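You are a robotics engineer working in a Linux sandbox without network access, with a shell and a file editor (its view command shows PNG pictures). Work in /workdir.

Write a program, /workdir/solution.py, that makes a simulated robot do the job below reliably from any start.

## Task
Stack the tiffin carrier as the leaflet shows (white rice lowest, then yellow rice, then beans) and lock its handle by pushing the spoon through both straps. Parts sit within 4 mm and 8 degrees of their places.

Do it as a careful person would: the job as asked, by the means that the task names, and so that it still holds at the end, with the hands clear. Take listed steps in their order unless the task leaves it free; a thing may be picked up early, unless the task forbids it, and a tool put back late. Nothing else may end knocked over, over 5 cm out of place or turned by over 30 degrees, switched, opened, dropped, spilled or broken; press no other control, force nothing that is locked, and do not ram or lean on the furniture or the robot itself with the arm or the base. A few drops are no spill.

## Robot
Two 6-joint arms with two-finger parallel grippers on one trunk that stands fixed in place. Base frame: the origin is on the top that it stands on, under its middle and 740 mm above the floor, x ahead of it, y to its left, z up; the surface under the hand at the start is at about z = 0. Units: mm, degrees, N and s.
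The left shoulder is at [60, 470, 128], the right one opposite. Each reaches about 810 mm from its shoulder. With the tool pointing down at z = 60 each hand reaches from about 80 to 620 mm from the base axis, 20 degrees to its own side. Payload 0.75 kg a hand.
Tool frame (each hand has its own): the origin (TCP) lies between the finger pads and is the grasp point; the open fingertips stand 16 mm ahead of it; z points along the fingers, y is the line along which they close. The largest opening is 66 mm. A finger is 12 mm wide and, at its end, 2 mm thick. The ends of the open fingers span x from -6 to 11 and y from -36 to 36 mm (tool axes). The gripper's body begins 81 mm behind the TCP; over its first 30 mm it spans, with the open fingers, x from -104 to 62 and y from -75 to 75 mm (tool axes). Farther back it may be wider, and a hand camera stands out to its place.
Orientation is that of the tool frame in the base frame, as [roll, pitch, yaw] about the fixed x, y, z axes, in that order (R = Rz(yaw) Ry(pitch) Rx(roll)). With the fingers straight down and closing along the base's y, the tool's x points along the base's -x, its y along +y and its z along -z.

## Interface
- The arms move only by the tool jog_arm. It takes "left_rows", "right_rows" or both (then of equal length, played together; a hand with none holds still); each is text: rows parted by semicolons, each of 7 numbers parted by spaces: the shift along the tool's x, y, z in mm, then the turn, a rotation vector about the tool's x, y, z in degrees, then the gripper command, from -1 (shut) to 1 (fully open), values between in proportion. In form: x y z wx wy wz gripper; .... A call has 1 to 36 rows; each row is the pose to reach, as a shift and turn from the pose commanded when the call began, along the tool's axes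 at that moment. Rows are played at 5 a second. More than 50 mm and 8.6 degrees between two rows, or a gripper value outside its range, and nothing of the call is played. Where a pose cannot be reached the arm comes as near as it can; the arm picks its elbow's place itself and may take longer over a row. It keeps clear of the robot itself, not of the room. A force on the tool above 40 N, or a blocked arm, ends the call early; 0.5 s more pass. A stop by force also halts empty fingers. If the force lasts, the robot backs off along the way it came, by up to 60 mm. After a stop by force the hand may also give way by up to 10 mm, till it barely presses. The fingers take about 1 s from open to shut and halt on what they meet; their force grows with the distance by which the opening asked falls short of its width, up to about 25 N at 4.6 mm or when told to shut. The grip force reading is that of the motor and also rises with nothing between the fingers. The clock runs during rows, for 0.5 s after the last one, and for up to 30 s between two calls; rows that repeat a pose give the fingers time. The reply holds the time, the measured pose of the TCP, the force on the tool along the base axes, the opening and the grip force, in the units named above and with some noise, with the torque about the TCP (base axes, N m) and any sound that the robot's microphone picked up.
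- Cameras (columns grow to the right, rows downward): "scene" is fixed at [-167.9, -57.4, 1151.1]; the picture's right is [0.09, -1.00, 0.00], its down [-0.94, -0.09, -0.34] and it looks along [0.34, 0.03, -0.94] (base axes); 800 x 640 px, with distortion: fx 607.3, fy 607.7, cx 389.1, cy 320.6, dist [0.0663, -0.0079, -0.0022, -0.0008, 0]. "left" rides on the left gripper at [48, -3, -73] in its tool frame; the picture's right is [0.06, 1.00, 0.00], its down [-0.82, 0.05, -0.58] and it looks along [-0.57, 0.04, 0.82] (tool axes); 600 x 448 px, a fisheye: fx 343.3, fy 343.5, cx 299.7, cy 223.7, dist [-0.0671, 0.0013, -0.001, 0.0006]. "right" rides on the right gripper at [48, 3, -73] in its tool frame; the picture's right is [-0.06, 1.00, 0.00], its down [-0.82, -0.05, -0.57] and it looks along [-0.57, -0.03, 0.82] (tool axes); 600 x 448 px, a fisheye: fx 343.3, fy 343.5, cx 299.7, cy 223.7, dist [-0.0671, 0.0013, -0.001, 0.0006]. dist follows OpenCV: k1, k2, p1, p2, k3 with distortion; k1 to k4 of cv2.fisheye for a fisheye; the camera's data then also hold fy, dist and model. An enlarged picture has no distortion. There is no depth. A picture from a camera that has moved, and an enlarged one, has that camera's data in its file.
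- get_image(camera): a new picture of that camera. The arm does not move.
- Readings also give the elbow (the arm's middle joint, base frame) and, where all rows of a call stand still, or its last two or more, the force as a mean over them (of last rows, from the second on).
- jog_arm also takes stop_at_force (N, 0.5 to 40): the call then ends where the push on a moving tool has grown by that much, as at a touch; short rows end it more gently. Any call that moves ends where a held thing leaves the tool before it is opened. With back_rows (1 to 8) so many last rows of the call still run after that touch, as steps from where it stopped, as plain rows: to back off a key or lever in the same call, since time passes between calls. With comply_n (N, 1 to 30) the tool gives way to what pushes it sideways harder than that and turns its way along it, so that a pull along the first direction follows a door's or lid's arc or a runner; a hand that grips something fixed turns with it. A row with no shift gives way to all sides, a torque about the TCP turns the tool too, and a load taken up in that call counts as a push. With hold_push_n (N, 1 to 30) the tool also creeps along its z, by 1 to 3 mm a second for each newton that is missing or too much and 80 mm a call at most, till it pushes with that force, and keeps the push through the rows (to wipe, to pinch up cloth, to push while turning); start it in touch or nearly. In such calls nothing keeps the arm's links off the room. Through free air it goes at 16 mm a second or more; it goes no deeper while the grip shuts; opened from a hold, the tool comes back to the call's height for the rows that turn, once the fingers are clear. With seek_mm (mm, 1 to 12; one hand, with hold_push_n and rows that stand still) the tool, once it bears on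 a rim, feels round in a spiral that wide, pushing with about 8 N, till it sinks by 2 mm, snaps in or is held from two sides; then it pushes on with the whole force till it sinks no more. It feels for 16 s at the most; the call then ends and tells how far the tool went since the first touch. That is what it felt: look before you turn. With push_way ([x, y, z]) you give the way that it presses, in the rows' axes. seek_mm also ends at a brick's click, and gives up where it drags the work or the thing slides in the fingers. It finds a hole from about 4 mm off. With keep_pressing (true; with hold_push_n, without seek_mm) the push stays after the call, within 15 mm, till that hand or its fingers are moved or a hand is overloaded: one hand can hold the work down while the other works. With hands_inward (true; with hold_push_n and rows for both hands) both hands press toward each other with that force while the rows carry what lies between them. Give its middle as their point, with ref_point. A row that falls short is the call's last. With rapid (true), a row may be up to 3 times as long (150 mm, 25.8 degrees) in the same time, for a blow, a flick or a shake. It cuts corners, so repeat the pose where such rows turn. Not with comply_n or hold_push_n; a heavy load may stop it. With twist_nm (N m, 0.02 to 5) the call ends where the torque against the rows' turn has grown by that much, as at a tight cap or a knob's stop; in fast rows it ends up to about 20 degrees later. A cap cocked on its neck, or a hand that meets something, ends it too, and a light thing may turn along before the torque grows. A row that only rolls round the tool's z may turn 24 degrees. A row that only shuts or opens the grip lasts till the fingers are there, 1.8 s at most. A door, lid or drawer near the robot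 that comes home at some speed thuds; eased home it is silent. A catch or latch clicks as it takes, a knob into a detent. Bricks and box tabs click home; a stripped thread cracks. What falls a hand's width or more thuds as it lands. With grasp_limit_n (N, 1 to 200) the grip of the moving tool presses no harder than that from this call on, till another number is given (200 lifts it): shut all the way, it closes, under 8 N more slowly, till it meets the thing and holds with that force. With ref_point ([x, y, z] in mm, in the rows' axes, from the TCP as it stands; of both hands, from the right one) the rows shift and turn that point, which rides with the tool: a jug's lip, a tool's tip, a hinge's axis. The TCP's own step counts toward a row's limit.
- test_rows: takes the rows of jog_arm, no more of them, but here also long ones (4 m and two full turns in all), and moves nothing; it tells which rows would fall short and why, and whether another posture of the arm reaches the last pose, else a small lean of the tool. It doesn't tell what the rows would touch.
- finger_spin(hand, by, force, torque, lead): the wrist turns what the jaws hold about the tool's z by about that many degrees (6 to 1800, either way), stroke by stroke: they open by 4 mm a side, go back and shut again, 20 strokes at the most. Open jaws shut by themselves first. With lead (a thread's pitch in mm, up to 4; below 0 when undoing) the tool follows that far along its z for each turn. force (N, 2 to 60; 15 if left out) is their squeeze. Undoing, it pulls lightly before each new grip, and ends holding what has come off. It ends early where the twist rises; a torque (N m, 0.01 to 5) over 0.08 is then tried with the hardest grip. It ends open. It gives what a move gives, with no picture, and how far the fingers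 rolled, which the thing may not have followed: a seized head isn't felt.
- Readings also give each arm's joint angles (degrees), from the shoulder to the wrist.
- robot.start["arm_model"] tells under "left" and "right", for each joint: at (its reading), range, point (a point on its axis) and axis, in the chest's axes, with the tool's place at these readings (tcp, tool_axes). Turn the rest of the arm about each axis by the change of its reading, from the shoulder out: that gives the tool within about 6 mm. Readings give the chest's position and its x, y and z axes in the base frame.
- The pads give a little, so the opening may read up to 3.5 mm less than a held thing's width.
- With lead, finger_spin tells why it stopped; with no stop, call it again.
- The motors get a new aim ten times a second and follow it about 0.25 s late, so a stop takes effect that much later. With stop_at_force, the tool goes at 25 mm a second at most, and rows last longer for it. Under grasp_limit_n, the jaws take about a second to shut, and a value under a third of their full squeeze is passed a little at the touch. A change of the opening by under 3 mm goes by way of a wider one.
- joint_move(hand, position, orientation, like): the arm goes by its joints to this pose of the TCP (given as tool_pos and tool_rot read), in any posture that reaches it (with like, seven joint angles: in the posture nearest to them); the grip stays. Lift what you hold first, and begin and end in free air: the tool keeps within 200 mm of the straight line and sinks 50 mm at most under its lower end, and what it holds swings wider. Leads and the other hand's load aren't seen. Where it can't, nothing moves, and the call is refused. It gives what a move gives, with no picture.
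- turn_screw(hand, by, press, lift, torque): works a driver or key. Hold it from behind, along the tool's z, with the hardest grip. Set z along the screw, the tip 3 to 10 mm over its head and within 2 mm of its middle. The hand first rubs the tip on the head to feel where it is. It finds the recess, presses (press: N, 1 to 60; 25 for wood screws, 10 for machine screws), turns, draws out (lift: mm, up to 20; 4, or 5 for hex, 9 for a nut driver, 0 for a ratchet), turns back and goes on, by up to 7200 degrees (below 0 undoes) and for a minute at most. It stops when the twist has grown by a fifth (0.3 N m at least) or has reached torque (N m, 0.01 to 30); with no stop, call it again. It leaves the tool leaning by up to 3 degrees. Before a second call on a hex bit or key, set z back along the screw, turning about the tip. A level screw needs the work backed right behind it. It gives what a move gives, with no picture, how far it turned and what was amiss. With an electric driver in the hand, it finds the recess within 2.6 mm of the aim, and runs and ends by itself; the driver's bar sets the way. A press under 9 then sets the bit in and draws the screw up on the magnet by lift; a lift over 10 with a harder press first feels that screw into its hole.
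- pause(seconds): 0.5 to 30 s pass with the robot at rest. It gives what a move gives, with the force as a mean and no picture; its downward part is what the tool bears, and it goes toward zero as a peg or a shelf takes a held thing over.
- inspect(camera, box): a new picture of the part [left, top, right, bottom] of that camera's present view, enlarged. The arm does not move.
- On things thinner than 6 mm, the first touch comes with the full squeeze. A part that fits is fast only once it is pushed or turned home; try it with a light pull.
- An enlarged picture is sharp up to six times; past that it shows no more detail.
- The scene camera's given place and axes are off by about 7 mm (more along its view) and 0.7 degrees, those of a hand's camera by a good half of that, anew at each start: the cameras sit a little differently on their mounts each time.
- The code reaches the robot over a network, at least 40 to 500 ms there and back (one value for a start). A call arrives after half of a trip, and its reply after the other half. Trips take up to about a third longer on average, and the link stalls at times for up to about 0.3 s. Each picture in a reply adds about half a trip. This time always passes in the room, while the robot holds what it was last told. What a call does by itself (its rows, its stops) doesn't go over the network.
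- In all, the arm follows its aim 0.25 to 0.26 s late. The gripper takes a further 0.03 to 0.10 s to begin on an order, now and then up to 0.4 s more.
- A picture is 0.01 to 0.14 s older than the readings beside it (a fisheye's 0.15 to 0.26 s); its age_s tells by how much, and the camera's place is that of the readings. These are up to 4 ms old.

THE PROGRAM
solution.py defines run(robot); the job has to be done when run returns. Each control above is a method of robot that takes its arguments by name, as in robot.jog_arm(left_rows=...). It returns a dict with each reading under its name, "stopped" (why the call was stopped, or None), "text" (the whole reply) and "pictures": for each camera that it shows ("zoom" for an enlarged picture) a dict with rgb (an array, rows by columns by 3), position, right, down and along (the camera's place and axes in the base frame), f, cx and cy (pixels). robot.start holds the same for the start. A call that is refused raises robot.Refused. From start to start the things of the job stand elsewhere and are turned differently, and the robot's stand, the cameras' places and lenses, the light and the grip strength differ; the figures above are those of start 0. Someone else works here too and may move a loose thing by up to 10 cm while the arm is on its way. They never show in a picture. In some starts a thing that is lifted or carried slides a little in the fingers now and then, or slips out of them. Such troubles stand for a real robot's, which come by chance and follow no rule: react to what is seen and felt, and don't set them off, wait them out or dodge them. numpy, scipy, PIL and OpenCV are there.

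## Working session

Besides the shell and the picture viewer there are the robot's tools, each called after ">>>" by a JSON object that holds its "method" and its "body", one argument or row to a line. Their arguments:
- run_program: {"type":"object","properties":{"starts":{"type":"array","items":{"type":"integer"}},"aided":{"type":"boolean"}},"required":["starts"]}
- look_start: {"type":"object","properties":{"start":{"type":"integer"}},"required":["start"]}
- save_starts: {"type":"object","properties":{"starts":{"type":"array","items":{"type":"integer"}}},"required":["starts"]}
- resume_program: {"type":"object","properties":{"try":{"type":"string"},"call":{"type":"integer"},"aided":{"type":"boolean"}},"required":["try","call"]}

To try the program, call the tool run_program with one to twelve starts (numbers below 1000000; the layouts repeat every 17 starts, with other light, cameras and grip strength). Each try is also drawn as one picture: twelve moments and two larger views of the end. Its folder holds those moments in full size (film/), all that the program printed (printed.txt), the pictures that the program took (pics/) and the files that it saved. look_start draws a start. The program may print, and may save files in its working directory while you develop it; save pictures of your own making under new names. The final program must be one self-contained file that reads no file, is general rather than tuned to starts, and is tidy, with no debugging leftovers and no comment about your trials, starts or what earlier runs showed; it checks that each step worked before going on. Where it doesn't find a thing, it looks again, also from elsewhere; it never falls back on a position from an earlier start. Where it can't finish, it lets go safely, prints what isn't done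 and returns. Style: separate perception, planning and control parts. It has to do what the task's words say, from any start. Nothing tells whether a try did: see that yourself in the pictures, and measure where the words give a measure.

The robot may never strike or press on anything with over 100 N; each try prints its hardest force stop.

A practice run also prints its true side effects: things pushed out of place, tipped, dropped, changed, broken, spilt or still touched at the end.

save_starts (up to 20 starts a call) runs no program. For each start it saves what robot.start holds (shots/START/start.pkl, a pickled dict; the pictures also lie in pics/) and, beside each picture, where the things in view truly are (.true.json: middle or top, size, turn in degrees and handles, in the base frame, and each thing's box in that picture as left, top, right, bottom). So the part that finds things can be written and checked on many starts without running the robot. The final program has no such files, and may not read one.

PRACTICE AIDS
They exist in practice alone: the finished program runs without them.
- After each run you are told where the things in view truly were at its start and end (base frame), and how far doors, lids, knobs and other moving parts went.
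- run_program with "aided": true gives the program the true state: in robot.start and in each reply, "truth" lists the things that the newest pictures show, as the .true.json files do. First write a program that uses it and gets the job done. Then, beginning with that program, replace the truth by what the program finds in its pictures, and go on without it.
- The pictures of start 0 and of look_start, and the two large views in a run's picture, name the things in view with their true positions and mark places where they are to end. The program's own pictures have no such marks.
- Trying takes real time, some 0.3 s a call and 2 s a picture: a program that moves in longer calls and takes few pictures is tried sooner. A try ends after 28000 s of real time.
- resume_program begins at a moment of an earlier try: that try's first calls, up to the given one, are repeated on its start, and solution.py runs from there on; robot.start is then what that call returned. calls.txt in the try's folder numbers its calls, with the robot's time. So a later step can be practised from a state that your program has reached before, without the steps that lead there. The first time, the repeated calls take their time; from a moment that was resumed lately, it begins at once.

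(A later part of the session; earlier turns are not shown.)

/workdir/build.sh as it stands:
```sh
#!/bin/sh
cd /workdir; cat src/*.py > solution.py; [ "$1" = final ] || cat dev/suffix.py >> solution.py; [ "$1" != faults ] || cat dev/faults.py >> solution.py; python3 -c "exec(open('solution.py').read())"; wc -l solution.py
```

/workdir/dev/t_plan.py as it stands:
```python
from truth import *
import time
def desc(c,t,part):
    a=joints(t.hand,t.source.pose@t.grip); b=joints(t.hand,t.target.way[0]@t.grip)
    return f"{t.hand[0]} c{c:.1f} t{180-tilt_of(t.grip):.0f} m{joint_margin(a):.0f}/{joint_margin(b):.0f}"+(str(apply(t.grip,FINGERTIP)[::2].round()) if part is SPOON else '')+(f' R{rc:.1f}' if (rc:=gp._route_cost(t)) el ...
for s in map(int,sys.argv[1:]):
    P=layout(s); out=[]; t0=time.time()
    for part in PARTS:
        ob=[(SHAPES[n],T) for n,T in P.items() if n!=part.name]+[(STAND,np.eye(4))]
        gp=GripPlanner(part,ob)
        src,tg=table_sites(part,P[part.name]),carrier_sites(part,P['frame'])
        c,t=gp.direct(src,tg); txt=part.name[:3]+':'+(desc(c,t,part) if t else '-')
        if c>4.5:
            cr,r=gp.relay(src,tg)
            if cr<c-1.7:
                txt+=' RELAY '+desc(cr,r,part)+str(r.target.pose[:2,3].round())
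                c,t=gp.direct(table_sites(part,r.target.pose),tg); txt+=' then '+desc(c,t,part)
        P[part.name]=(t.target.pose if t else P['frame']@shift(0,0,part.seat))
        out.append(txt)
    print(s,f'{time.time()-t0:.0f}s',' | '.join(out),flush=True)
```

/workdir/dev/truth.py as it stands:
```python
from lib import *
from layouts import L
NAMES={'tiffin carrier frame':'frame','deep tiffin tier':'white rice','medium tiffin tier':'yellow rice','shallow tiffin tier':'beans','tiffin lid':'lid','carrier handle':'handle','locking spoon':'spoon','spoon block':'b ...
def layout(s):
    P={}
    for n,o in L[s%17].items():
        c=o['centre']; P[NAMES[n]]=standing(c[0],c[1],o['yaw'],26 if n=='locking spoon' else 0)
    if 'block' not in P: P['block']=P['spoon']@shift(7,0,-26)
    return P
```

```bash
cd /workdir; cat src/80_job.py
```

```text
# ----------------------------------------------------------------------------
# Control: handling one part
# ----------------------------------------------------------------------------

PUSHED = variance(4, 4, 0.5, 0.8, 0.8, 2.5)       # the carrier, when a part has caught on it
SETTLED = variance(1, 1, 1.5, 1.5, 1.5, 1.5)      # a part, when the fingers let go
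SLID = variance(1, 0.3, 1, 0.5, 2, 0.5)           # a part between the pads, in the tool's axes
SAGGED = variance(4, 1, 5, 7, 6, 2)               # a part that has slid to the fingertips
MOST_SLIDE = 6.0                                  # a part that has slid farther is set down and taken anew
CHECKPOINT = 135.0                                # from where a part that is let fall still misses the carrier
STRAP_TIPS = box_corners((-STRAP_OUT, STRAP_OUT), (-9, 9), (HOLE_LOW - 5, STRAP_TOP))


class Handling:
    """One hand's dealings with one part, while the other hand watches."""

    ASKEW = variance([0] * 6)                 # how far the part may lie from flat
    LODGED = variance(5, 5, 5, 6, 6, 6)       # how unsure its pose is when it has fallen into the carrier

    def __init__(self, bench, part, hand, spot):
        self.bench, self.room, self.eyes, self.arm = bench, bench.room, bench.eyes, bench.arms[hand]
        self.part, self.name, self.hand, self.watcher = part, part.name, hand, other(hand)
        self.spot = spot      # where the part can be put back
        self.home = None      # where it is to go, in the frame's axes
        self.start = None     # where it sets out for there
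        self.planned = None   # the grip that it was to be taken with
        self.shoved = 0.0     # how far it has pushed the carrier
        self.retreats = 0     # how often it was to be put back

    # Taking it

    def pick(self, transfer):
        tool = transfer.source.pose @ transfer.grip
        grip = self.planned = inverse(self.room.pose(self.name)) @ tool
        self.bench.park(self.watcher)
        self.bench.go(self.hand, tool @ shift(0, 0, -APPROACH), self.part.opening)
        self.room.loosen(self.name, self.ASKEW)
        self.sight(APPROACH)
        self.arm.slide(self.room.pose(self.name) @ grip @ shift(0, 0, -28))
        self.sight(28)
        self.close_on(grip)
        if self.way_out():
            self.withdraw()
        else:
            self.arm.lift(LIFT + 8, pace=5)
        self.check_hold()

    def sight(self, back):
        """See the part ahead of the open fingers, or draw back."""
        before = self.room.pose(self.name)
        seen = self.eyes.look(self.hand, [self.name], margin=20, jolts={self.name: level(before, MOVED)})
        drift = to_step(inverse(before) @ self.room.pose(self.name))
        if not seen or norm(drift[:3]) > 30 or (abs(drift[5]) > 12 and self.part is not LID):
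            self.arm.slide(self.room.tool(self.hand) @ shift(0, 0, back - APPROACH))
            raise Trouble(f"the {self.name} is not where it was")

    def widths(self, grip):
        return self.part.widths

    def close_on(self, grip):
        room, arm, name, hand = self.room, self.arm, self.name, self.hand
        tolerance = np.array([3.0, 2.0, 1.8, 2.0, 3.0, 3.0])
        arm.slide(room.pose(name) @ grip)
        for _ in range(3):
            self.sight(0)
            step = to_step(inverse(room.tool(hand)) @ room.pose(name) @ grip)
            if (np.abs(step) < tolerance).all() or arm.presses:
                break
            arm.nudge(room.tool(hand), step, tolerance)
        arm.ease()
        least, most = self.widths(grip)
        if not least < arm.set_jaws(0) < most:
            arm.set_jaws(self.part.opening)
            arm.slide(room.tool(hand) @ shift(0, 0, -APPROACH))
            raise Trouble(f"the fingers missed the {name}")
        room.hand_over(name, hand)
        aside = apply(room.poses[name] @ grip, FINGERTIP)[1]
        room.poses[name] = shift(0, -aside, 0) @ room.poses[name]    # the jaws centre what they shut on
        room.loosen(name, SETTLED)
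        room.loosen((hand, "play"), Room.PLAY / 2)

    # Holding it

    def grip(self):
        return inverse(self.room.poses[self.name])

    def slid(self, size, spread=SLID):
        return about(self.grip() @ shift(0, 0, 8), spread * size ** 2)

    def holds(self):
        return self.arm.load == self.name and self.room.opening[self.hand] > EMPTY

    def see_hold(self):
        """Look how the part lies in the fingers, and tell whether it was seen."""
        if not self.holds():
            raise Trouble(f"the {self.name} has left the hand")
        self.room.loosen(self.name, self.slid(0.2))
        return any(self.eyes.look(self.hand, [self.name], jolts={self.name: jolt})
                   for jolt in (self.slid(3), self.slid(1, SAGGED)))

    def check_hold(self):
        """Make sure that the part is still deep enough in the fingers to be carried on."""
        if not self.see_hold():
            raise Trouble(f"the {self.name} is not held as it should be")
        if (apply(inverse(self.grip()) @ self.planned, FINGERTIP) - FINGERTIP)[2] > MOST_SLIDE:
            raise Trouble(f"the {self.name} has slid toward the fingertips")

    def best_site(self, sites):
        return GripPlanner(self.part, self.room.things(but=[self.name])).site(self.hand, self.grip(), sites)

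    def release(self, back):
        self.room.hand_over(self.name, None)
        self.arm.set_jaws(self.part.opening)
        self.arm.unload()
        self.room.loosen(self.name, SETTLED)
        self.room.loosen((self.hand, "play"), Room.PLAY / 2)
        self.arm.slide(self.room.tool(self.hand) @ shift(0, 0, -back), pace=5)

    def set_down(self, spot):
        """Stand the held part on the table."""
        spot = self.best_site(table_sites(self.part, spot)).pose
        self.bench.go(self.hand, shift(0, 0, LIFT) @ spot @ self.grip())
        self.see_hold()
        self.arm.slide(shift(0, 0, 12) @ spot @ self.grip(), pace=5)
        self.arm.unload()
        sink = min(4, apply(spot @ self.grip(), FINGERTIP)[2] + 3)
        self.arm.slide(shift(0, 0, -sink) @ spot @ self.grip(), pace=2.5, touching=True)
        self.arm.ease()
        self.release(APPROACH)
        T = shift(*(self.room.pose(self.name) - spot)[:2, 3], 0) @ spot
        if tilt_of(T) > 10 and not toppled(T):
            T = standing(*T[:2, 3], heading(T[:3, 0]))
        self.room.put(self.name, T, level(T, variance(4, 4, 0.5, 0.7, 0.7, 3)))
        self.sight(APPROACH)

    # Steering it by sight, in the frame's axes

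    def in_carrier(self):
        return inverse(self.room.pose("frame")) @ self.room.pose(self.name)

    def miss(self, goal, point=np.eye(4)):
        """The step that would bring a point of the part to where it is with the part at its goal."""
        return to_step(inverse(self.in_carrier() @ point) @ goal @ point)

    def move(self, goal, **options):
        self.arm.slide(self.room.pose("frame") @ goal @ self.grip(), **options)

    def focus(self):
        return np.r_[self.room.skin(self.name), apply(self.room.pose("frame"), STRAP_TIPS)]

    def watch(self, own=True):
        """Look at the held part and the straps, with one or both cameras."""
        room, name = self.room, self.name
        if not self.holds():
            raise Trouble(f"the {name} has left the hand")
        room.loosen(name, self.slid(0.2))
        room.loosen("frame", PUSHED / 20 ** 2)
        names, jolts = [*room.stack()[-1:], "frame", name], {name: self.slid(3), "frame": PUSHED}
        seen = self.eyes.look(self.watcher, names, self.focus(), jolts=jolts)
        if own or name not in seen or "frame" not in seen:
            seen += self.eyes.look(self.hand, names[::-1], self.focus(), jolts=jolts)
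        if not set(names[:-1]) & set(seen):
            raise Trouble("the frame is not to be seen")
        if not (name in seen or self.guided() or self.see_hold()):
            raise Trouble(f"the {name} is not held as it should be")

    def guided(self):
        """Whether the carrier itself keeps the part on its way."""
        return False

    def steer(self, goal, tolerance, point=np.eye(4), tries=6, own=False):
        """Nudge the part till it is seen at the goal."""
        tolerance = np.array(tolerance, float)
        for attempt in range(tries + 1):
            self.watch(own or attempt == 0)
            step = self.miss(goal, point)
            if (np.abs(step) < tolerance * (1 + attempt / 10)).all():
                return True
            if attempt < tries:
                self.arm.nudge(self.room.pose(self.name) @ point, step, tolerance)
        return False

    # Bringing it to the carrier

    def post_watcher(self, site):
        """Bring the free hand to where its camera sees the part go in, from beside the straps."""
        frame = self.room.pose("frame")
        sweep = [arm_bodies(self.hand, joints(self.hand, T), self.part.opening) for T in site.tools(self.grip())]
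        if self.part is SPOON:
            points = np.concatenate([apply(T, box_corners((SPOON_TIP, -50), (0,), (0,))) for T in site.way])
            height = 0.35
        else:
            points = apply(frame, np.r_[ring(52, STRAP_TOP + 10, 8), ring(52, self.part.seat + 30, 8)])
            height = 0.5
        points = np.r_[points, apply(frame, STRAP_TIPS)]
        options = [(cost + 2.5 * (way @ frame[:3, 0]) ** 2 + 2 * abs(way[2] - height), T) for cost, T, way
                   in viewpoints(self.watcher, apply(frame, (0, 0, 165)), (250, 310, 380, 460), (20, 30, 42, 55))]
        self.bench.look_from(self.watcher, options, points, sweep[0] + sweep[-2],
                             sum(sweep, []) + [(self.part.shape, T) for T in site.way])

    def frame_stands(self, within=25):
        """Whether the watcher sees the frame about where it was."""
        room = self.room
        before = room.pose("frame")
        seen = self.eyes.look(self.watcher, ["frame", *room.stack()[-1:]], margin=25, jolts={"frame": MOVED})
        return "frame" in seen and norm(to_step(inverse(before) @ room.pose("frame"))) < within

    def line_up(self):
        """Bring the part before the carrier, and the watcher beside it."""
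        for _ in range(4):
            site = self.best_site(carrier_sites(self.part, self.room.pose("frame")))
            self.home, self.start = (inverse(self.room.pose("frame")) @ T for T in (site.pose, site.way[0]))
            self.post_watcher(site)
            if self.frame_stands():
                self.check_hold()
                post = self.room.tool(self.watcher)
                for short in (CHECKPOINT, 0):
                    self.bench.go(self.hand, self.room.pose("frame") @ self.start @ self.grip(), short=short)
                    self.check_hold()
                if not alike(post, self.room.tool(self.watcher)):
                    self.post_watcher(site)
                if self.frame_stands():
                    return
            self.bench.search("frame")
        raise Trouble("the frame does not stay in its place")

    def insert(self):
        self.line_up()
        self.enter()
        self.seat()
        self.settle()

    def settle(self):
        """Let go of the part, and take it anew till it is seen to stay in its place."""
        for _ in range(4):
            grip = self.regrip()
            if self.arm.load:
                self.release(BACK_OFF)
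            if self.in_place():
                return self.rise()
            self.close_on(grip)
            self.seat()
        raise Trouble(f"the {self.name} does not come to its place")

    def in_place(self, fell=False):
        """Look at the part in the carrier. If it was set down there and sits well, it goes with the frame."""
        room, name = self.room, self.name
        seen = sum((self.eyes.look(hand, ["frame", *room.stack()[-1:], name], self.focus(),
                                   jolts={name: SETTLED * 4, "frame": PUSHED}) for hand in (self.watcher, self.hand)), [])
        if name not in seen:
            raise Trouble(f"the {name} is not to be seen in the carrier")
        if self.part is LID and self.bench.finder.beans_show(self.watcher):
            raise Trouble("the lid does not cover the beans")
        if self.sits() and not fell:
            room.hand_over(name, "frame")
        return name in room.stack()

    def rise(self):
        self.arm.lift(max(STRAP_TOP + 25 - self.room.tool(self.hand)[2, 3], 15), pace=10)

    # After trouble

    def withdraw(self):
        """Draw the held part out of the carrier by strides, but let go of it if the carrier comes along."""
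        room, strides = self.room, [np.eye(4)]
        for leg in self.way_out():
            strides += [shift(*leg * share) @ strides[-1] for share in np.linspace(0, 1, int(norm(leg) / 30) + 2)[1:]]
        if self.home is None:
            self.post_watcher(Site([room.pose("frame") @ stride @ self.in_carrier() for stride in strides[::-1]], BACK_OFF))
        self.frame_stands()
        T = self.in_carrier()
        for stride in strides[1:]:
            tool = room.tool(self.hand)
            self.move(stride @ T, pace=5)
            if stride is not strides[-1] and not self.frame_stands(8):
                self.arm.slide(tool, pace=5)
                self.release(BACK_OFF)
                raise Trouble(f"the {self.name} catches in the carrier")

    def recover(self):
        """Get the hand clear and the part standing where it is known to be."""
        room, name = self.room, self.name
        self.retreats += 1
        if self.holds() and self.retreats <= 2:
            if self.way_out():
                self.withdraw()
            return self.set_down(self.spot)
        if self.holds():
            self.lower()
        fell = self.arm.load == name
        if fell:
            self.release(BACK_OFF)
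        self.rise()
        T, guesses = room.pose(name), []
        if norm(self.in_carrier()[:2, 3]) < 190 and T[2, 3] > 1:
            guesses = [(name, room.pose("frame") @ guess) for guess in self.lodgings()]
            if any(self.bench.finder.identify(hand, guesses, self.LODGED) for hand in (self.hand, self.watcher)):
                with contextlib.suppress(Trouble):
                    return self.in_place(fell)
        room.put(name, standing(*T[:2, 3], heading(T[:3, 0])), MOVED)
        self.bench.search(name, guesses, self.LODGED)

    def lower(self):
        """Bring the held part down on whatever is below it."""
        drop = self.room.skin(self.name)[:, 2].min()
        with contextlib.suppress(Trouble):
            self.arm.slide(shift(0, 0, -drop) @ self.room.tool(self.hand), pace=5, touching=True, stop_at_force=10)

    def abandon(self):
        """Let go of the part where it is safe."""
        while self.holds():
            with contextlib.suppress(Trouble):
                self.recover()


class Threading(Handling):
    """A tier, the lid or the handle goes down between and over the straps."""

    def at(self, z):
        return shift(0, 0, z - self.part.seat) @ self.home

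    def tolerance(self, across, along, height, tilt, yaw):
        """For the lid any turn will do, and its axes are not those of the straps."""
        return (across, across, height, tilt, tilt, 90) if self.part is LID else (across, along, height, 1.3 * tilt, tilt, yaw)

    def thread(self):
        """Bring the part over the ends of the straps. If it lands on one, aim off by what it has drifted."""
        entry, aside = self.part.entry, np.zeros(2)
        eyelets = shift(0, 0, STRAP_TOP - entry)
        for _ in range(6):
            above, below = (shift(*aside, 0) @ self.at(z) for z in (entry + 5, entry - 13))
            self.move(above, pace=4)
            self.steer(above, self.tolerance(0.9, 1.8, 2.5, 1.5, 1.8), eyelets)
            self.move(below, pace=3, touching=True)
            self.watch()
            if apply(self.in_carrier(), ring(56, 0))[:, 2].max() < entry - 4:
                return
            aside = np.clip(aside - 0.6 * (self.in_carrier() @ eyelets)[:2, 3], -2, 2)
        for hand in HANDS:
            self.room.loosen((hand, "offset"), Room.OFFSET)
        raise Trouble(f"the {self.name} does not go over the straps")

    def enter(self):
        entry, seat = self.part.entry, self.part.seat
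        self.steer(self.at(STRAP_TOP + 9), self.tolerance(1.5, 3, 3.5, 1.5, 2.7))
        self.thread()
        for z in np.linspace(entry - 13, seat + 8, int((entry - seat + 20) / 42) + 1)[1:-1]:
            self.move(self.at(z), pace=5)
            self.steer(self.at(z), self.tolerance(1.5, 1.5, 5, 2, 2.7), tries=2)

    def seat(self):
        seat = self.part.seat
        for _ in range(3):
            self.move(self.at(seat + 8), pace=5)
            self.steer(self.at(seat + 8), self.tolerance(1.2, 1.2, 4, 2, 2.7), tries=3)
            self.arm.unload()
            self.move(self.at(seat - 3), pace=2.5, touching=True)
            self.watch()
            if self.in_carrier()[2, 3] < seat + 2.5:
                return

    def regrip(self):
        return self.grip()

    def sits(self):
        T = self.in_carrier()
        return (norm(T[:2, 3]) < 3.5 and abs(T[2, 3] - self.part.seat) < 1.8 and tilt_of(T) < 2
                and abs(wrap(heading(T[:3, 0]), 360 / len(self.part.turns))) < 8)

    def way_out(self):
        """The straight legs by which the part comes free of the carrier, if it is in there."""
        place = self.in_carrier()[:3, 3]
        return [(STRAP_TOP + 18 - place[2]) * Z] if norm(place[:2]) < 75 and place[2] < STRAP_TOP + 10 else []

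    def lodgings(self):
        """Where the part may have come to rest in the carrier: caught on the straps, or askew on what is below."""
        seat = self.part.seat
        askew = itertools.product(range(-90, 91, 15), range(0, 360 // len(self.part.turns), 30))
        return ([shift(0, 0, z) for z in np.arange(seat, STRAP_TOP + 5, 10)]
                + [standing(0, y, yaw, seat + 2) for y, yaw in askew])


class Locking(Handling):
    """The spoon, held by its stem, goes through the holes of both straps, and is pushed home by its bowl."""

    ASKEW = variance(0, 0, 4, 1.5, 2, 0)
    LODGED = variance(8, 7, 3, 6, 4, 4)
    TIP = shift(SPOON_TIP, 0, 0)
    STRIDE, END = 28.0, SPOON_TIP + SPOON_HOME

    def at(self, x, above=0.0):
        """The spoon's pose with its tip that far before the carrier's axis."""
        share = (x - self.END) / (SPOON_WAIT - self.END)
        return shift(0, 0, above) @ self.home @ from_step(share * to_step(inverse(self.home) @ self.start))

    def tip(self):
        """The tip, from the middle of the line through both holes."""
        return apply(shift(SPOON_HOME, 0, 0) @ inverse(self.home) @ self.in_carrier(), self.TIP[:3, 3])

    def on_line(self, across, above):
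        return (np.abs(self.tip()[1:]) < (across, above)).all()

    def guided(self):
        return self.home is not None and self.tip()[0] < STRAP_IN - 10 and self.on_line(4, 3)

    def widths(self, grip):
        return BOWL_WIDTHS if by_bowl(grip) else self.part.widths

    def focus(self):
        skin = self.room.skin(self.name)
        return np.r_[skin[SPOON.shape.skin[:, 0] < 0], apply(self.room.pose("frame"), STRAP_TIPS)]

    def push(self, x, pace=3):
        """Move the tip on to x, and tell whether it got there with the carrier standing still."""
        top = apply(self.room.pose("frame"), (0, 0, HOLE_LOW))
        self.move(self.at(x), pace=pace)
        self.watch()
        shove = norm(apply(self.room.pose("frame"), (0, 0, HOLE_LOW)) - top)
        if shove < 3.5:
            return self.tip()[0] < x + 5
        self.shoved += shove
        if self.shoved > 20:
            raise Trouble("the spoon pushes the carrier along")
        return False

    def aim(self, x, above=0.0, tries=5):
        return self.steer(self.at(x, above), (2.2, 1.5, 0.9 + above / 4, 6, 0.9, 1.2), self.TIP, tries, own=True)

    def mount_ledge(self):
        """Bring the tip from well above onto the end of the handle's plate, which lies before the first hole."""
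        self.move(self.at(PLATE_END + 7, 4), pace=4)
        self.aim(PLATE_END + 7, 4)
        self.move(self.at(STRAP_OUT + 5, 4), pace=3)

    def pierce(self, face):
        """Bring the tip through the strap whose near side is at x = face."""
        for _ in range(8):
            if self.tip()[0] > PLATE_END or (face > 0 and self.tip()[2] < -3.5):
                self.mount_ledge()
            elif (self.aim(face + 4) or self.on_line(2.8, 2.3)) and self.push(face - 8) and self.on_line(5, 4):
                return
            else:
                self.move(self.at(face + 5, 1), pace=3)
            self.watch()
        raise Trouble("the spoon does not go through the strap")

    def advance(self, x):
        """Slide the spoon on through the holes that it is in, a stride at a time."""
        for _ in range(10):
            goal = max(self.tip()[0] - self.STRIDE, x)
            if not self.push(goal, pace=4):
                self.aim(self.tip()[0] + 8, tries=3)
            elif goal == x:
                return
        raise Trouble("the spoon sticks")

    def enter(self):
        self.watch()
        self.pierce(STRAP_OUT)
        self.advance(-STRAP_IN + 8)
        self.pierce(-STRAP_IN)

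    def seat(self):
        if by_bowl(self.grip()):
            self.advance(self.END)
            self.steer(self.at(self.END, -1), (1.2, 3, 3, 8, 3, 3))

    def regrip(self):
        return shift(*((SPOON_BOWL, 0, -8) - apply(self.planned, FINGERTIP))) @ self.planned

    def sits(self):
        return any((np.abs(self.miss(turn(Z, a) @ shift(SPOON_HOME, 0, SPOON.seat))) < (3, 3.5, 3.5, 15, 4, 4)).all()
                   for a in (0, 180))

    def way_out(self):
        T = self.in_carrier()
        tip, outward = apply(T, self.TIP[:3, 3]), unit(T[:3, 0] * [1, 1, 0])
        depth = STRAP_OUT + 5 - tip @ outward
        back = T[:3, 0] * max(depth, 0) / (T[:3, 0] @ outward)
        inside = -14 < depth < 170 and abs(np.cross(outward, tip)[2]) < 40 and 35 < (tip + back)[2] < STRAP_TOP + 5
        return [back, 24 * outward + 8 * Z * (tilt_of(T) > 8)] if inside else []

    def lodgings(self):
        """The spoon may lie on the plate, hang in a hole, or stand on its bowl against a strap."""
        tips = [shift(x, 0, SPOON.seat) for x in range(-90, -19, 14)]
        tips += [shift(STRAP_OUT - 1, 0, HOLE_LOW + 4) @ turn(Y, angle) @ shift(-depth, 0, 0)
                 for angle in (22, 31, 40, 49) for depth in range(8, 110, 14)]
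        tips += [shift(STRAP_OUT + 3, 0, 2 - 2 * SPOON_TIP * np.sin(np.radians(angle))) @ turn(Y, angle)
                 for angle in range(12, 58, 4)]
        return [turn(Z, 180 * (self.in_carrier()[0, 0] < 0)) @ tip @ inverse(self.TIP) for tip in tips]

    def recover(self):
        """A spoon that is through both straps stays there, and is taken anew by its bowl."""
        if self.home is not None and self.tip()[0] < -STRAP_OUT and self.on_line(8, 8):
            lying = self.home @ shift(self.tip()[0] - self.END, 0, -2)
            if self.arm.load:
                self.release(BACK_OFF)
            self.frame_stands()
            lying = self.room.pose("frame") @ lying
            self.arm.slide(lying @ self.regrip() @ shift(0, 0, -45), pace=5)
            if self.bench.finder.identify(self.hand, [(self.name, lying)], self.LODGED):
                return self.settle()
        return super().recover()


# ----------------------------------------------------------------------------
# Control: the job
# ----------------------------------------------------------------------------

def add_part(bench, part):
    """Bring one part from the table into the carrier, by way of another spot if need be."""
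    room, handling, failed, losses = bench.room, None, [], 0
    spot = room.pose(part.name)
    for _ in range(12):
        try:
            if handling:
                handling.recover()
            handling = None
            if part.name not in room.stack():
                T = room.pose(part.name)
                if T[2, 3] < 30 and (tilt_of(T) < 4 or toppled(T)) and norm((T - room.pose("frame"))[:2, 3]) > 110:
                    spot = T
                transfer, last = GripPlanner(part, room.things(but=[part.name]), failed).next_transfer(
                    table_sites(part, T), carrier_sites(part, room.pose("frame")))
                failed.append(transfer)
                handling = (Locking if part is SPOON else Threading)(bench, part, transfer.hand, spot)
                handling.pick(transfer)
                handling.insert() if last else handling.set_down(transfer.target.pose)
                handling = None
                failed.clear()
        except Trouble as trouble:
            print(f"Trouble with the {part.name}: {trouble}")
            losses += isinstance(trouble, Lost)
        if part.name in room.stack():
            return
        if losses == 2:
            break
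    if handling:
        handling.abandon()
    raise Trouble(f"the {part.name} could not be brought into the carrier")


def run(robot):
    bench = Bench(robot)
    try:
        for hand in HANDS:
            bench.eyes.calibrate(hand)
        bench.survey(set(SHAPES) - {"block"})
        for part in PARTS:
            add_part(bench, part)
    except Trouble as trouble:
        print("Giving up:", trouble)
    for hand in HANDS:
        with contextlib.suppress(Trouble):
            bench.park(hand)
    missing = [part.name for part in PARTS if part.name not in bench.room.stack()]
    print("Not in the carrier: " + ", ".join(missing) if missing else "The carrier is stacked and locked.")
```

```bash
cd /workdir/dev; (python3 t_plan.py 0 1 2 3 4 5 6 7 8 > /tmp/p1.txt 2>&1 &); python3 t_plan.py 9 10 11 12 13 14 15 16 > /tmp/p2.txt 2>&1; sleep 30; cat /tmp/p1.txt /tmp/p2.txt
```

```text
0 28s whi:r c0.4 t0 m37/22 | yel:l c3.4 t8 m39/3 | bea:r c0.1 t0 m30/25 | lid:r c2.6 t0 m29/23 | han:l c0.9 t18 m45/14 | spo:r c8.4 t4 m19/36[41. -7.]
1 23s whi:l c1.3 t0 m24/8 | yel:l c0.9 t0 m36/10 | bea:l c0.4 t8 m29/23 | lid:r c8.4 t40 m27/13 RELAY r c3.4 t0 m42/39[270. -50.] then l c3.4 t8 m23/14 | han:l c0.5 t11 m30/15 | spo:- RELAY r c8.0 t20 m28/30[44. -9.][220.   0.] then l c7.0 t0 m21/36[41. -7.]
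2 26s whi:l c0.9 t0 m14/18 | yel:l c0.4 t0 m27/19 | bea:l c0.1 t0 m38/20 | lid:l c3.9 t16 m15/43 | han:l c0.1 t8 m25/25 | spo:- RELAY r c7.6 t12 m23/31[43. -9.][220.   0.] then l c7.0 t0 m26/40[41. -7.]
3 34s whi:r c6.0 t32 m26/25 | yel:l c4.5 t24 m20/12 | bea:l c3.1 t24 m31/17 | lid:r c4.9 t24 m30/23 | han:l c3.1 t33 m12/20 | spo:r c5.6 t8 m19/41[ 40. -10.]
4 31s whi:l c3.0 t0 m17/7 | yel:l c0.8 t0 m45/11 | bea:l c0.4 t0 m39/14 | lid:r c5.2 t24 m30/17 RELAY r c3.2 t0 m23/45[170. -50.] then l c3.2 t8 m25/17 | han:l c0.4 t11 m23/16 | spo:- RELAY r c7.0 t8 m25/35[ 40. -10.][220.  50.] then l c7.0 t4 m28/40[41. -7.]
5 69s whi:r c6.0 t32 m16/32 RELAY r c0.5 t0 m46/22[170. -50.] then l c0.5 t0 m36/18 | yel:l c0.4 t0 m45/19 | bea:l c0.1 t0 m35/21 | lid:r c4.8 t24 m28/23 | han:l c0.1 t0 m47/18 | spo:r c5.5 t8 m22/35[ 40. -10.]
6 32s whi:- RELAY r c0.5 t0 m45/30[120. 100.] then l c0.5 t0 m44/16 | yel:l c0.4 t0 m37/18 | bea:l c0.1 t0 m31/20 | lid:- RELAY r c2.7 t0 m34/25[320.   0.] then l c2.7 t0 m23/18 | han:l c1.3 t22 m18/20 | spo:- RELAY r c11.7 t16 m25/29[ 6. -6.][220.   0.] then l c7.0 t0 m21/40[41. -7.]
7 40s whi:l c2.4 t0 m40/1 | yel:l c1.3 t0 m34/9 | bea:l c0.4 t8 m22/20 | lid:r c5.4 t24 m33/10 RELAY r c3.7 t0 m35/45[170. -50.] then l c3.7 t8 m25/12 | han:l c0.5 t16 m31/17 | spo:r c8.3 t8 m20/42[ 40. -10.]
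8 78s whi:l c3.1 t0 m17/21 | yel:l c0.3 t0 m40/25 | bea:l c0.1 t0 m34/26 | lid:r c10.4 t40 m27/5 RELAY r c2.8 t8 m35/23[120. 100.] then l c2.6 t0 m42/28 | han:l c0.1 t8 m29/32 | spo:r c7.6 t20 m13/48[38. -9.]
9 38s whi:r c0.7 t0 m47/13 | yel:- RELAY l c0.5 t0 m24/32[270. -50.] then r c0.5 t0 m26/15 | bea:- RELAY l c0.2 t0 m43/32[270. -50.] then r c0.2 t0 m31/17 | lid:r c3.2 t8 m32/21 | han:r c0.6 t18 m18/26 | spo:r c5.5 t8 m31/30[ 40. -10.]
10 36s whi:l c3.6 t0 m21/19 R1.6 | yel:l c0.3 t0 m26/21 | bea:l c3.5 t24 m15/52 | lid:r c4.1 t16 m41/16 | han:l c0.0 t0 m44/20 | spo:r c5.5 t8 m30/44[ 40. -10.]
11 39s whi:l c0.5 t0 m22/24 | yel:l c0.3 t0 m44/26 | bea:l c0.1 t0 m32/27 | lid:l c7.9 t40 m9/54 RELAY r c2.6 t0 m46/24[220.  50.] then l c2.6 t0 m40/27 | han:l c0.0 t0 m46/23 | spo:- RELAY r c7.0 t8 m29/26[ 40. -10.][320.  50.] then l c7.0 t4 m31/39[41. -7.]
12 26s whi:l c0.6 t0 m31/16 | yel:l c0.4 t0 m48/18 | bea:l c0.1 t0 m45/20 | lid:r c2.6 t0 m26/20 | han:l c0.2 t8 m43/21 | spo:r c5.6 t8 m29/21[ 40. -10.]
13 44s whi:l c8.2 t40 m14/9 RELAY r c6.2 t0 m49/36[370. -50.] then l c6.2 t40 m26/9 | yel:l c12.3 t32 m40/-2 RELAY l c6.0 t0 m34/36[520. 350.] then l c6.0 t40 m30/13 | bea:l c5.9 t40 m11/9 | lid:r c13.8 t40 m22/12 RELAY r c7.0 t0 m40/28[370. -50.] then l c7.0 t40 m22/18 | han:l c4.1 t33 m7/9 | spo:- RELAY r c12.7 t28 m25/30[45. -8.][270.   0.] then l c8.5 t16 m27/42[40. -6.]
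14 92s whi:l c0.6 t0 m22/22 | yel:l c0.3 t0 m25/23 | bea:l c0.1 t0 m32/25 | lid:r c5.2 t24 m28/20 RELAY r c3.1 t0 m37/49[ 120. -100.] then l c3.1 t8 m21/32 | han:l c0.1 t0 m30/18 | spo:- RELAY r c16.4 t16 m28/48[-34.  -6.][ 220. -100.] then l c10.6 t0 m14/11[41. -7.] R1.6
15 42s whi:l c0.4 t0 m23/23 | yel:l c1.3 t0 m24/26 | bea:l c0.1 t0 m23/27 | lid:r c6.5 t32 m25/12 RELAY r c2.6 t0 m29/37[170.   0.] then l c2.6 t0 m34/30 | han:l c0.0 t0 m41/26 | spo:- RELAY r c10.0 t20 m22/26[44. -9.][220.   0.] then l c7.0 t0 m29/40[41. -7.]
16 32s whi:r c6.2 t40 m45/19 | yel:l c4.4 t24 m18/12 | bea:l c2.2 t16 m36/5 | lid:r c4.8 t24 m25/23 | han:l c1.7 t29 m27/17 | spo:r c5.5 t8 m32/48[ 40. -10.]
```

```bash
cd /workdir; cat src/50_find.py; sed -n 150,269p src/40_room.py
```

```text
# ----------------------------------------------------------------------------
# Perception: finding things
# ----------------------------------------------------------------------------

TABLE, YELLOW, GREEN, WOOD, PLAIN, DARK, UNKNOWN = range(7)
CELL = 5.0
GRID = np.stack(np.meshgrid(np.arange(-100, 800, CELL), np.arange(-720, 721, CELL), indexing="ij"), -1)
ON_TABLE = variance(40, 40, 0.3, 0.15, 0.15, 30)
ON_BLOCK = shift(0, 0, 26)
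LOOP_TURNS = range(0, 180, 12)


class View:
    """A wide picture sorted into colours, which are judged against the table's."""

    def __init__(self, eyes, hand):
        rgb = eyes.wide(hand).rgb
        self.hand, self.lens, self.q = hand, eyes.lens[hand], eyes.room.q[hand]
        r, g, b = np.log(cv2.GaussianBlur(rgb, (0, 0), 1.2).astype(np.float32) + 12).transpose(2, 0, 1)
        blue, green, light = b - r, g - (r + b) / 2, (r + g + b) / 3
        table = blue > min(0.15, np.percentile(blue, 90))
        blue, light = blue - np.median(blue[table]), light - np.median(light[table])
        food, warm = green > 0.15, green + blue / 2 < -0.16
        self.colours = np.select([food & warm, food, blue < -0.77, blue > -0.22, light > -0.65],
                                 [YELLOW, GREEN, WOOD, TABLE, PLAIN], DARK).astype(np.uint8)

    def at(self, points):
        """The colours seen at points in the camera's frame."""
        pixels = self.lens.project(points)
        column, row = np.moveaxis(np.clip(pixels + 0.5, 0, self.lens.size - 1).astype(int), -1, 0)
        in_view = self.lens.shows(pixels) & (np.linalg.norm(points, axis=-1) < 800)
        return np.where(in_view, self.colours[row, column], UNKNOWN)

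    def layer(self, room, z):
        """The colours seen over the cells of the grid at a height."""
        camera = tool_pose(self.hand, self.q + room.offset[self.hand]) @ room.mount[self.hand]
        return self.at(apply(inverse(camera), np.dstack([GRID, np.full(GRID.shape[:2], z)])))


class Marks:
    """Groups of points on and round a standing thing, with the colour that each should show.

    `rest` is the thing's pose over the spot that it stands on, and `spread` how
    unsure that spot is. `yaws` are the turns in which the colours are tried, and
    `turns` those that only its edges tell. What is dark may be a finger that
    hides the thing, unless the thing is dark itself.
    """

    def __init__(self, name, groups, yaws=(0,), turns=(0,), rest=np.eye(4), spread=ON_TABLE):
        self.name, self.groups, self.yaws, self.turns, self.rest, self.spread = name, groups, yaws, turns, rest, spread
        self.middle = groups[0][0].mean(0)
        self.blind = UNKNOWN if np.isin(DARK, groups[0][1]) else DARK

    def on_carrier(self, height):
        """The frame, as it looks with this thing uppermost in it."""
        groups = [(points + height * Z, colour) for points, colour in self.groups]
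        return Marks("frame", groups, self.yaws, LOOP_TURNS if len(self.yaws) == 1 else (0,))

    def matches(self, room, views, least):
        """The (score, spot) of the places that show these colours. Table in one view is table."""
        pad, (rows, columns) = 60, GRID.shape[:2]
        tallies = {}
        for points, colour in self.groups:
            for z in set(points[:, 2]):
                layer = np.min([view.layer(room, z) for view in views], 0)
                tally = np.array([np.isin(layer, colour), layer < self.blind], np.int16)
                tallies[z, colour] = np.pad(tally, ((0, 0), (pad, pad), (pad, pad)))
        scores = np.ones((len(self.yaws), rows, columns), np.float32)
        for score, yaw in zip(scores, self.yaws):
            for points, colour in self.groups:
                cells = (apply(turn(Z, yaw), points)[:, :2] / CELL).round().astype(int) + pad
                hits, known = sum(tallies[z, colour][:, i:i + rows, j:j + columns]
                                  for (i, j), z in zip(cells, points[:, 2]))
                score *= hits / np.maximum(known, 0.8 * len(points))
            score[:] = cv2.GaussianBlur(score, (0, 0), 0.6)
        best = scores.max(0)
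        peaks = np.argwhere((best > least) & (best == cv2.dilate(best, np.ones((25, 25)))))
        return [(best[i, j], standing(*GRID[i, j], self.yaws[scores[:, i, j].argmax()])) for i, j in peaks]


def disc_marks(name, colour, inner, outer, z, turns=LOOP_TURNS):
    inside = np.r_[ring(inner, z, 16), ring(inner / 2, z, 8)]
    return Marks(name, [(inside, colour), (ring(outer, z, 24), TABLE)], turns=turns)


def spoon_marks(rest, beside, ground=TABLE, spread=ON_TABLE):
    z = round(rest[2, 3])
    stem = box_corners(np.arange(-85, 60, 12), (0,), (z,))
    bowl = ring(1, 0, 8) * (12, 7, 0) + (SPOON_BOWL, 0, z)
    around = np.r_[box_corners((-90, -78), (-12, 12), (z,)), box_corners((80, 95), (-23, 23), (z,)),
                   box_corners((-110, 110), (0,), (z,))]
    groups = [(np.r_[stem, bowl], PLAIN), (around, ground), beside]
    return Marks("spoon", groups, range(0, 360, 4), rest=rest, spread=spread)


MARKS = [
    disc_marks("frame", PLAIN, 49, 66, 3),
    disc_marks("white rice", PLAIN, 44, 61, 58),
    disc_marks("yellow rice", YELLOW, 32, 64, 48),
    disc_marks("beans", GREEN, 32, 64, 40),
    disc_marks("lid", PLAIN, 45, 61, 6, turns=(0,)),
    Marks("handle", [(box_corners(np.linspace(-60, 60, 9), (-11, 0, 11), (3,)), PLAIN),
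                     (np.r_[box_corners(np.linspace(-66, 66, 7), (-25, 25), (3,)),
                            box_corners((-75, 75), (-12, 0, 12), (3,))], TABLE)], range(0, 180, 6)),
    spoon_marks(ON_BLOCK, (box_corners(np.linspace(-30, 45, 6), (-17, 17), (14,)), WOOD)),
    spoon_marks(SPOON.rest, (box_corners(np.linspace(-60, 45, 8), (-14, 14), (5,)), TABLE)),
]
FALLEN_MARKS = [
    Marks("handle", [(box_corners(np.linspace(-28, 28, 7), (0,), (8,)), (PLAIN, DARK)),
                     *((box_corners((-24, -8, 8, 24), (y,), (8,)), TABLE) for y in (-16, 16)),
                     *((box_corners((x,), (-10, 0, 10), (8,)), TABLE) for x in (-58, 58))],
          range(0, 180, 6), (0, 180), shift(0, 49.7, 0) @ handle_tipped(101)),
    spoon_marks(shift(0, 0, 16), (box_corners(np.linspace(-60, 45, 8), (-15, 15), (16,)), (TABLE, WOOD)), (TABLE, WOOD),
                variance(40, 40, 8, 5, 8, 30)),
]
LEAFLET_MARKS = Marks("leaflet", [(box_corners(np.linspace(-202, 202, 9), (-89, -40), (0,)), PLAIN),
                                  (box_corners(np.linspace(-200, 200, 11), (-106,), (0,)), TABLE),
                                  (box_corners((-221, 221), (-90, -75, -60), (0,)), TABLE)], range(-120, -59, 2))


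class Finder:
    """Spots things by their colours in a wide picture and makes sure of them by their edges."""

    LIKELY, SURE, SAME_SIGHT = 0.68, 0.55, 0.11
    SPOTTED = np.diag([1 / 6 ** 2, 1 / 6 ** 2, 0, 0, 0, 1 / 5 ** 2])

    def __init__(self, room, eyes):
        self.room, self.eyes = room, eyes
        self.views = []

    def _marks(self, names):
        stacked = [marks.on_carrier(self.room.poses[marks.name][2, 3]) for marks in MARKS[:-2]
                   if marks.name in self.room.stack()]
        return [marks for marks in (stacked[-1:] or MARKS[:1]) + MARKS[1:] if marks.name in names]

    def _sight(self, hand, marks, spot):
        return unit(apply(inverse(self.room.camera(hand)) @ spot, marks.middle))

    def scan(self, hand, wanted):
        """Look for the wanted things in a hand's present view, and strike out those that are found."""
        room, view = self.room, View(self.eyes, hand)
        if "leaflet" in wanted:
            self.views.append(view)
        self._spot(view, wanted, self._marks(wanted))
        self._spot(view, wanted, [marks for marks in FALLEN_MARKS if marks.name in room.poses])
        self._take_bearing(hand, set(room.poses) - set(room.holder) - wanted - {"block", "leaflet"})

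    def _spot(self, view, wanted, catalogue):
        room, hand, tried = self.room, view.hand, []
        while wanted and len(tried) < 8:
            known = self._marks(set(room.poses) - set(room.holder) - wanted)
            taken = tried + [self._sight(hand, marks, room.pose(marks.name) @ inverse(marks.rest)) for marks in known]
            spotted = [(score, self._sight(hand, marks, spot), marks, spot) for marks in catalogue if marks.name in wanted
                       for score, spot in marks.matches(room, [view], self.LIKELY)]
            spotted = [s for s in spotted if all(norm(s[1] - sight) > self.SAME_SIGHT for sight in taken)]
            if not spotted:
                break
            _, aim, best, _ = max(spotted, key=lambda s: s[0])
            tried.append(aim)
            guesses = [(marks.name, spot @ turn(Z, a) @ marks.rest) for _, sight, marks, spot in spotted
                       for a in marks.turns if norm(sight - aim) < self.SAME_SIGHT]
            wanted.discard(self.identify(hand, guesses, level(best.rest, best.spread), level(best.rest, self.SPOTTED)))

    def _take_bearing(self, hand, names):
        """Look again at the known thing in plain view whose place is least sure, which trues the arm."""
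        room, doubts = self.room, {}
        for name in sorted(names):
            middle = apply(inverse(room.camera(hand)), room.pose(name)[:3, 3])
            if norm(middle) < 560 and abs(unit(middle)[0]) < (0.2 if middle[1] > -0.2 * middle[2] else 0.45) \
                    and abs(unit(middle)[1]) < 0.45:
                doubts[name] = np.trace(room.spread(hand, name)[:3, :3])
        if doubts and max(doubts.values()) > 5 ** 2:
            name = max(doubts, key=doubts.get)
            self.eyes.look(hand, [name], margin=40, jolts={name: MOVED})

    def _best_fit(self, hand, focus, guesses, spread, sighted):
        """The (quality, name, pose, fit) of the guess that best suits a picture of the (name, pose) in focus."""
        picture = self.eyes.zoom(hand, np.concatenate([apply(T, SHAPES[name].skin) for name, T in focus]), 12)
        best = (0, None, None, None)
        for name, T in guesses if picture else []:
            trial = copy.deepcopy(self.room)
            trial.put(name, T, spread)
            fit = trial.fit(hand, name, picture, np.linalg.inv(np.linalg.inv(trial.spread(hand, name)) + sighted))
            if fit.quality > best[0] and fit.count > 0.3 * len(SHAPES[name].points):
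                best = (fit.quality, name, T, fit)
        return best

    def identify(self, hand, guesses, spread, sighted=0):
        """Tell by the edges which of the (name, pose) is there, if any, and enter it in the room.

        `sighted` is what is known beyond the spread about its pose in this very view, as an inverse covariance.
        """
        room = self.room
        quality, name, T, fit = self._best_fit(hand, guesses, guesses, spread, sighted)
        if Eyes.GOOD_FIT < quality < self.SURE:
            closer = [(name, room.camera(hand) @ fit.T)]
            quality, name, T, fit = self._best_fit(hand, closer, [(name, T)], spread, sighted)
        if quality < self.SURE:
            return None
        room.put(name, T, spread)
        room.update(hand, name, fit)
        if name == "spoon" and np.isclose(T[2, 3], ON_BLOCK[2, 3]):
            room.put("block", room.pose(name) @ inverse(ON_BLOCK) @ shift(7, 0, 0), 0)
        return name

    def beans_show(self, hand):
        """Whether a hand's camera sees green in the beans' tier."""
        room = self.room
        view = View(self.eyes, hand)
        points = apply(room.pose("beans"), np.r_[ring(30, 40), ring(15, 40)])
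        return (view.at(apply(inverse(room.camera(hand)), points)) == GREEN).mean() > 0.25

    def place_leaflet(self):
        """Enter the leaflet, which is only in the way, where all views so far show it. Tell whether that is sure."""
        score, T = max(LEAFLET_MARKS.matches(self.room, self.views, 0.4), key=lambda match: match[0], default=(0, None))
        if score:
            self.room.put("leaflet", T, 0)
        return score > self.LIKELY
        applied = np.zeros(len(self.cov))
        for _ in range(3):
            H = self._seen_rates(hand, name)
            gain = self.cov @ H.T @ np.linalg.inv(np.eye(6) + information @ H @ self.cov @ H.T)
            miss = to_step(inverse(self.pose(name)) @ self.camera(hand) @ fit.T) + H @ applied
            total = gain @ (information @ miss + pull)
            self._correct(total - applied)
            applied = total
        self.cov -= gain @ information @ H @ self.cov
        self.cov = (self.cov + self.cov.T) / 2

    def _correct(self, change):
        for hand in HANDS:
            self.offset[hand] = self.offset[hand] + change[self.slot[hand, "offset"]]
            self.play[hand] = self.play[hand] + change[self.slot[hand, "play"]]
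            self.mount[hand] = self.mount[hand] @ from_step(change[self.slot[hand, "mount"]])
        for name in self.poses:
            self.poses[name] = self.poses[name] @ from_step(change[self.slot[name]])

    def put(self, name, T, spread):
        """Start afresh with a thing that stands at T."""
        self.forget(name)
        self.poses[name] = T
        self.loosen(name, spread)

    def forget(self, name):
        self.poses.pop(name, None)
        self.holder.pop(name, None)
        self.cov[self.slot[name]] = 0
        self.cov[:, self.slot[name]] = 0

    def hand_over(self, name, holder):
        """From now on a thing goes with a hand, with the frame or with nothing."""
        T = self.pose(name)
        F = np.eye(len(self.cov))
        F[self.slot[name]] = carry_step(inverse(T)) @ (self._rates(name) - (self._rates(holder) if holder else 0))
        self.cov = F @ self.cov @ F.T
        self.holder.pop(name, None)
        self.poses[name] = inverse(self.pose(holder)) @ T if holder else T
        if holder:
            self.holder[name] = holder


def loop_evidence(fit):
    """How many more of the edge points beyond a tier's wall are matched than would be at a wrong turn."""
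    return (fit.support - 0.3)[np.hypot(*fit.points[:, :2].T) > 53].sum() if fit.count else 0


class Eyes:
    """Takes pictures with the hand cameras and keeps the room up to date with them."""

    GOOD_FIT, UNLIKELY = 0.42, 4.2

    def __init__(self, robot, room):
        self.robot, self.room = robot, room
        self.lens = {hand: Picture(robot.start["pictures"][hand]) for hand in HANDS}

    def _taken(self, hand, data):
        picture = Picture(data)
        self.room.read(hand, picture.given_pose @ inverse(self.room.given_mount[hand]))
        return picture

    def wide(self, hand):
        return self._taken(hand, self.robot.get_image(camera=hand)["pictures"][hand])

    def zoom(self, hand, points, margin):
        """An enlarged picture round the points, or None if they are out of view."""
        lens = self.lens[hand]
        seen = apply(inverse(self.room.camera(hand)), points)
        pixels = lens.project(seen)
        inside = lens.shows(pixels, -40)
        if inside.mean() < 0.2:
            return None
        pad = margin * lens.focal[0] / np.linalg.norm(seen[inside], axis=1).mean()
        low, high = pixels[inside].min(0) - pad, pixels[inside].max(0) + pad
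        middle, half = (low + high) / 2, np.maximum((high - low) / 2, 45)
        low, high = np.clip(middle - half, 0, lens.size - 41), np.clip(middle + half, 40, lens.size - 1)
        box = [int(v) for v in (*low, *high)]
        return self._taken(hand, self.robot.inspect(camera=hand, box=box)["pictures"]["zoom"])

    def measure(self, hand, name, picture, jolts=()):
        """Update a thing from a picture. `jolts` tells how far things may have been knocked since."""
        room = self.room
        fit = room.fit(hand, name, picture, room.spread(hand, name))
        knocked = next((key for key in (name, room.holder.get(name)) if key in jolts), None)
        unlikely = fit.surprise > self.UNLIKELY
        if knocked and (unlikely or fit.quality < self.GOOD_FIT + 0.25):
            trial = copy.deepcopy(room)
            trial.loosen(knocked, jolts[knocked])
            wider = trial.fit(hand, name, picture, trial.spread(hand, name))
            if wider.quality > max(fit.quality + (-0.05 if unlikely else 0.08), self.GOOD_FIT):
                room.loosen(knocked, jolts[knocked])
                fit = wider
        if any(name == tier.name for tier in TIERS) and name not in room.stack() and loop_evidence(fit) < 0:
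            fit = self._find_loops(hand, name, picture, fit)
        if fit.quality < self.GOOD_FIT or fit.count < 40:
            return False
        room.update(hand, name, fit)
        return True

    def _find_loops(self, hand, name, picture, fit):
        """Only the loops tell how a tier is turned: look for them all round, and return the better fit."""
        turned = max((self.room.fit(hand, name, picture, variance(0.7, 0.7, 0.7, 0.5, 0.5, 6), fit.T @ turn(Z, a))
                      for a in range(-84, 91, 12)), key=loop_evidence)
        if loop_evidence(turned) < 5 or turned.quality < self.GOOD_FIT:
            return fit
        self.room.loosen(name, variance(1, 1, 1, 0.5, 0.5, 45))
        return turned

    def look(self, hand, names, focus=None, margin=12.0, jolts=()):
        """Zoom in on the focus points, or else on the first thing, and return the things that were seen."""
        picture = focus is not None and self.zoom(hand, focus, margin) or self.zoom(hand, self.room.skin(names[0]), margin)
        return [name for name in names if picture and self.measure(hand, name, picture, jolts)]

    def calibrate(self, hand):
        """Find where the camera sits from its view of the open fingertips."""
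        picture = self._taken(hand, self.robot.inspect(camera=hand, box=[150, 70, 450, 370])["pictures"]["zoom"])
        return self.measure(hand, hand, picture)
```

```bash
cd /workdir; ./build.sh; rm -rf src_026; cp -r src src_026
```

```text
2444 solution.py
```

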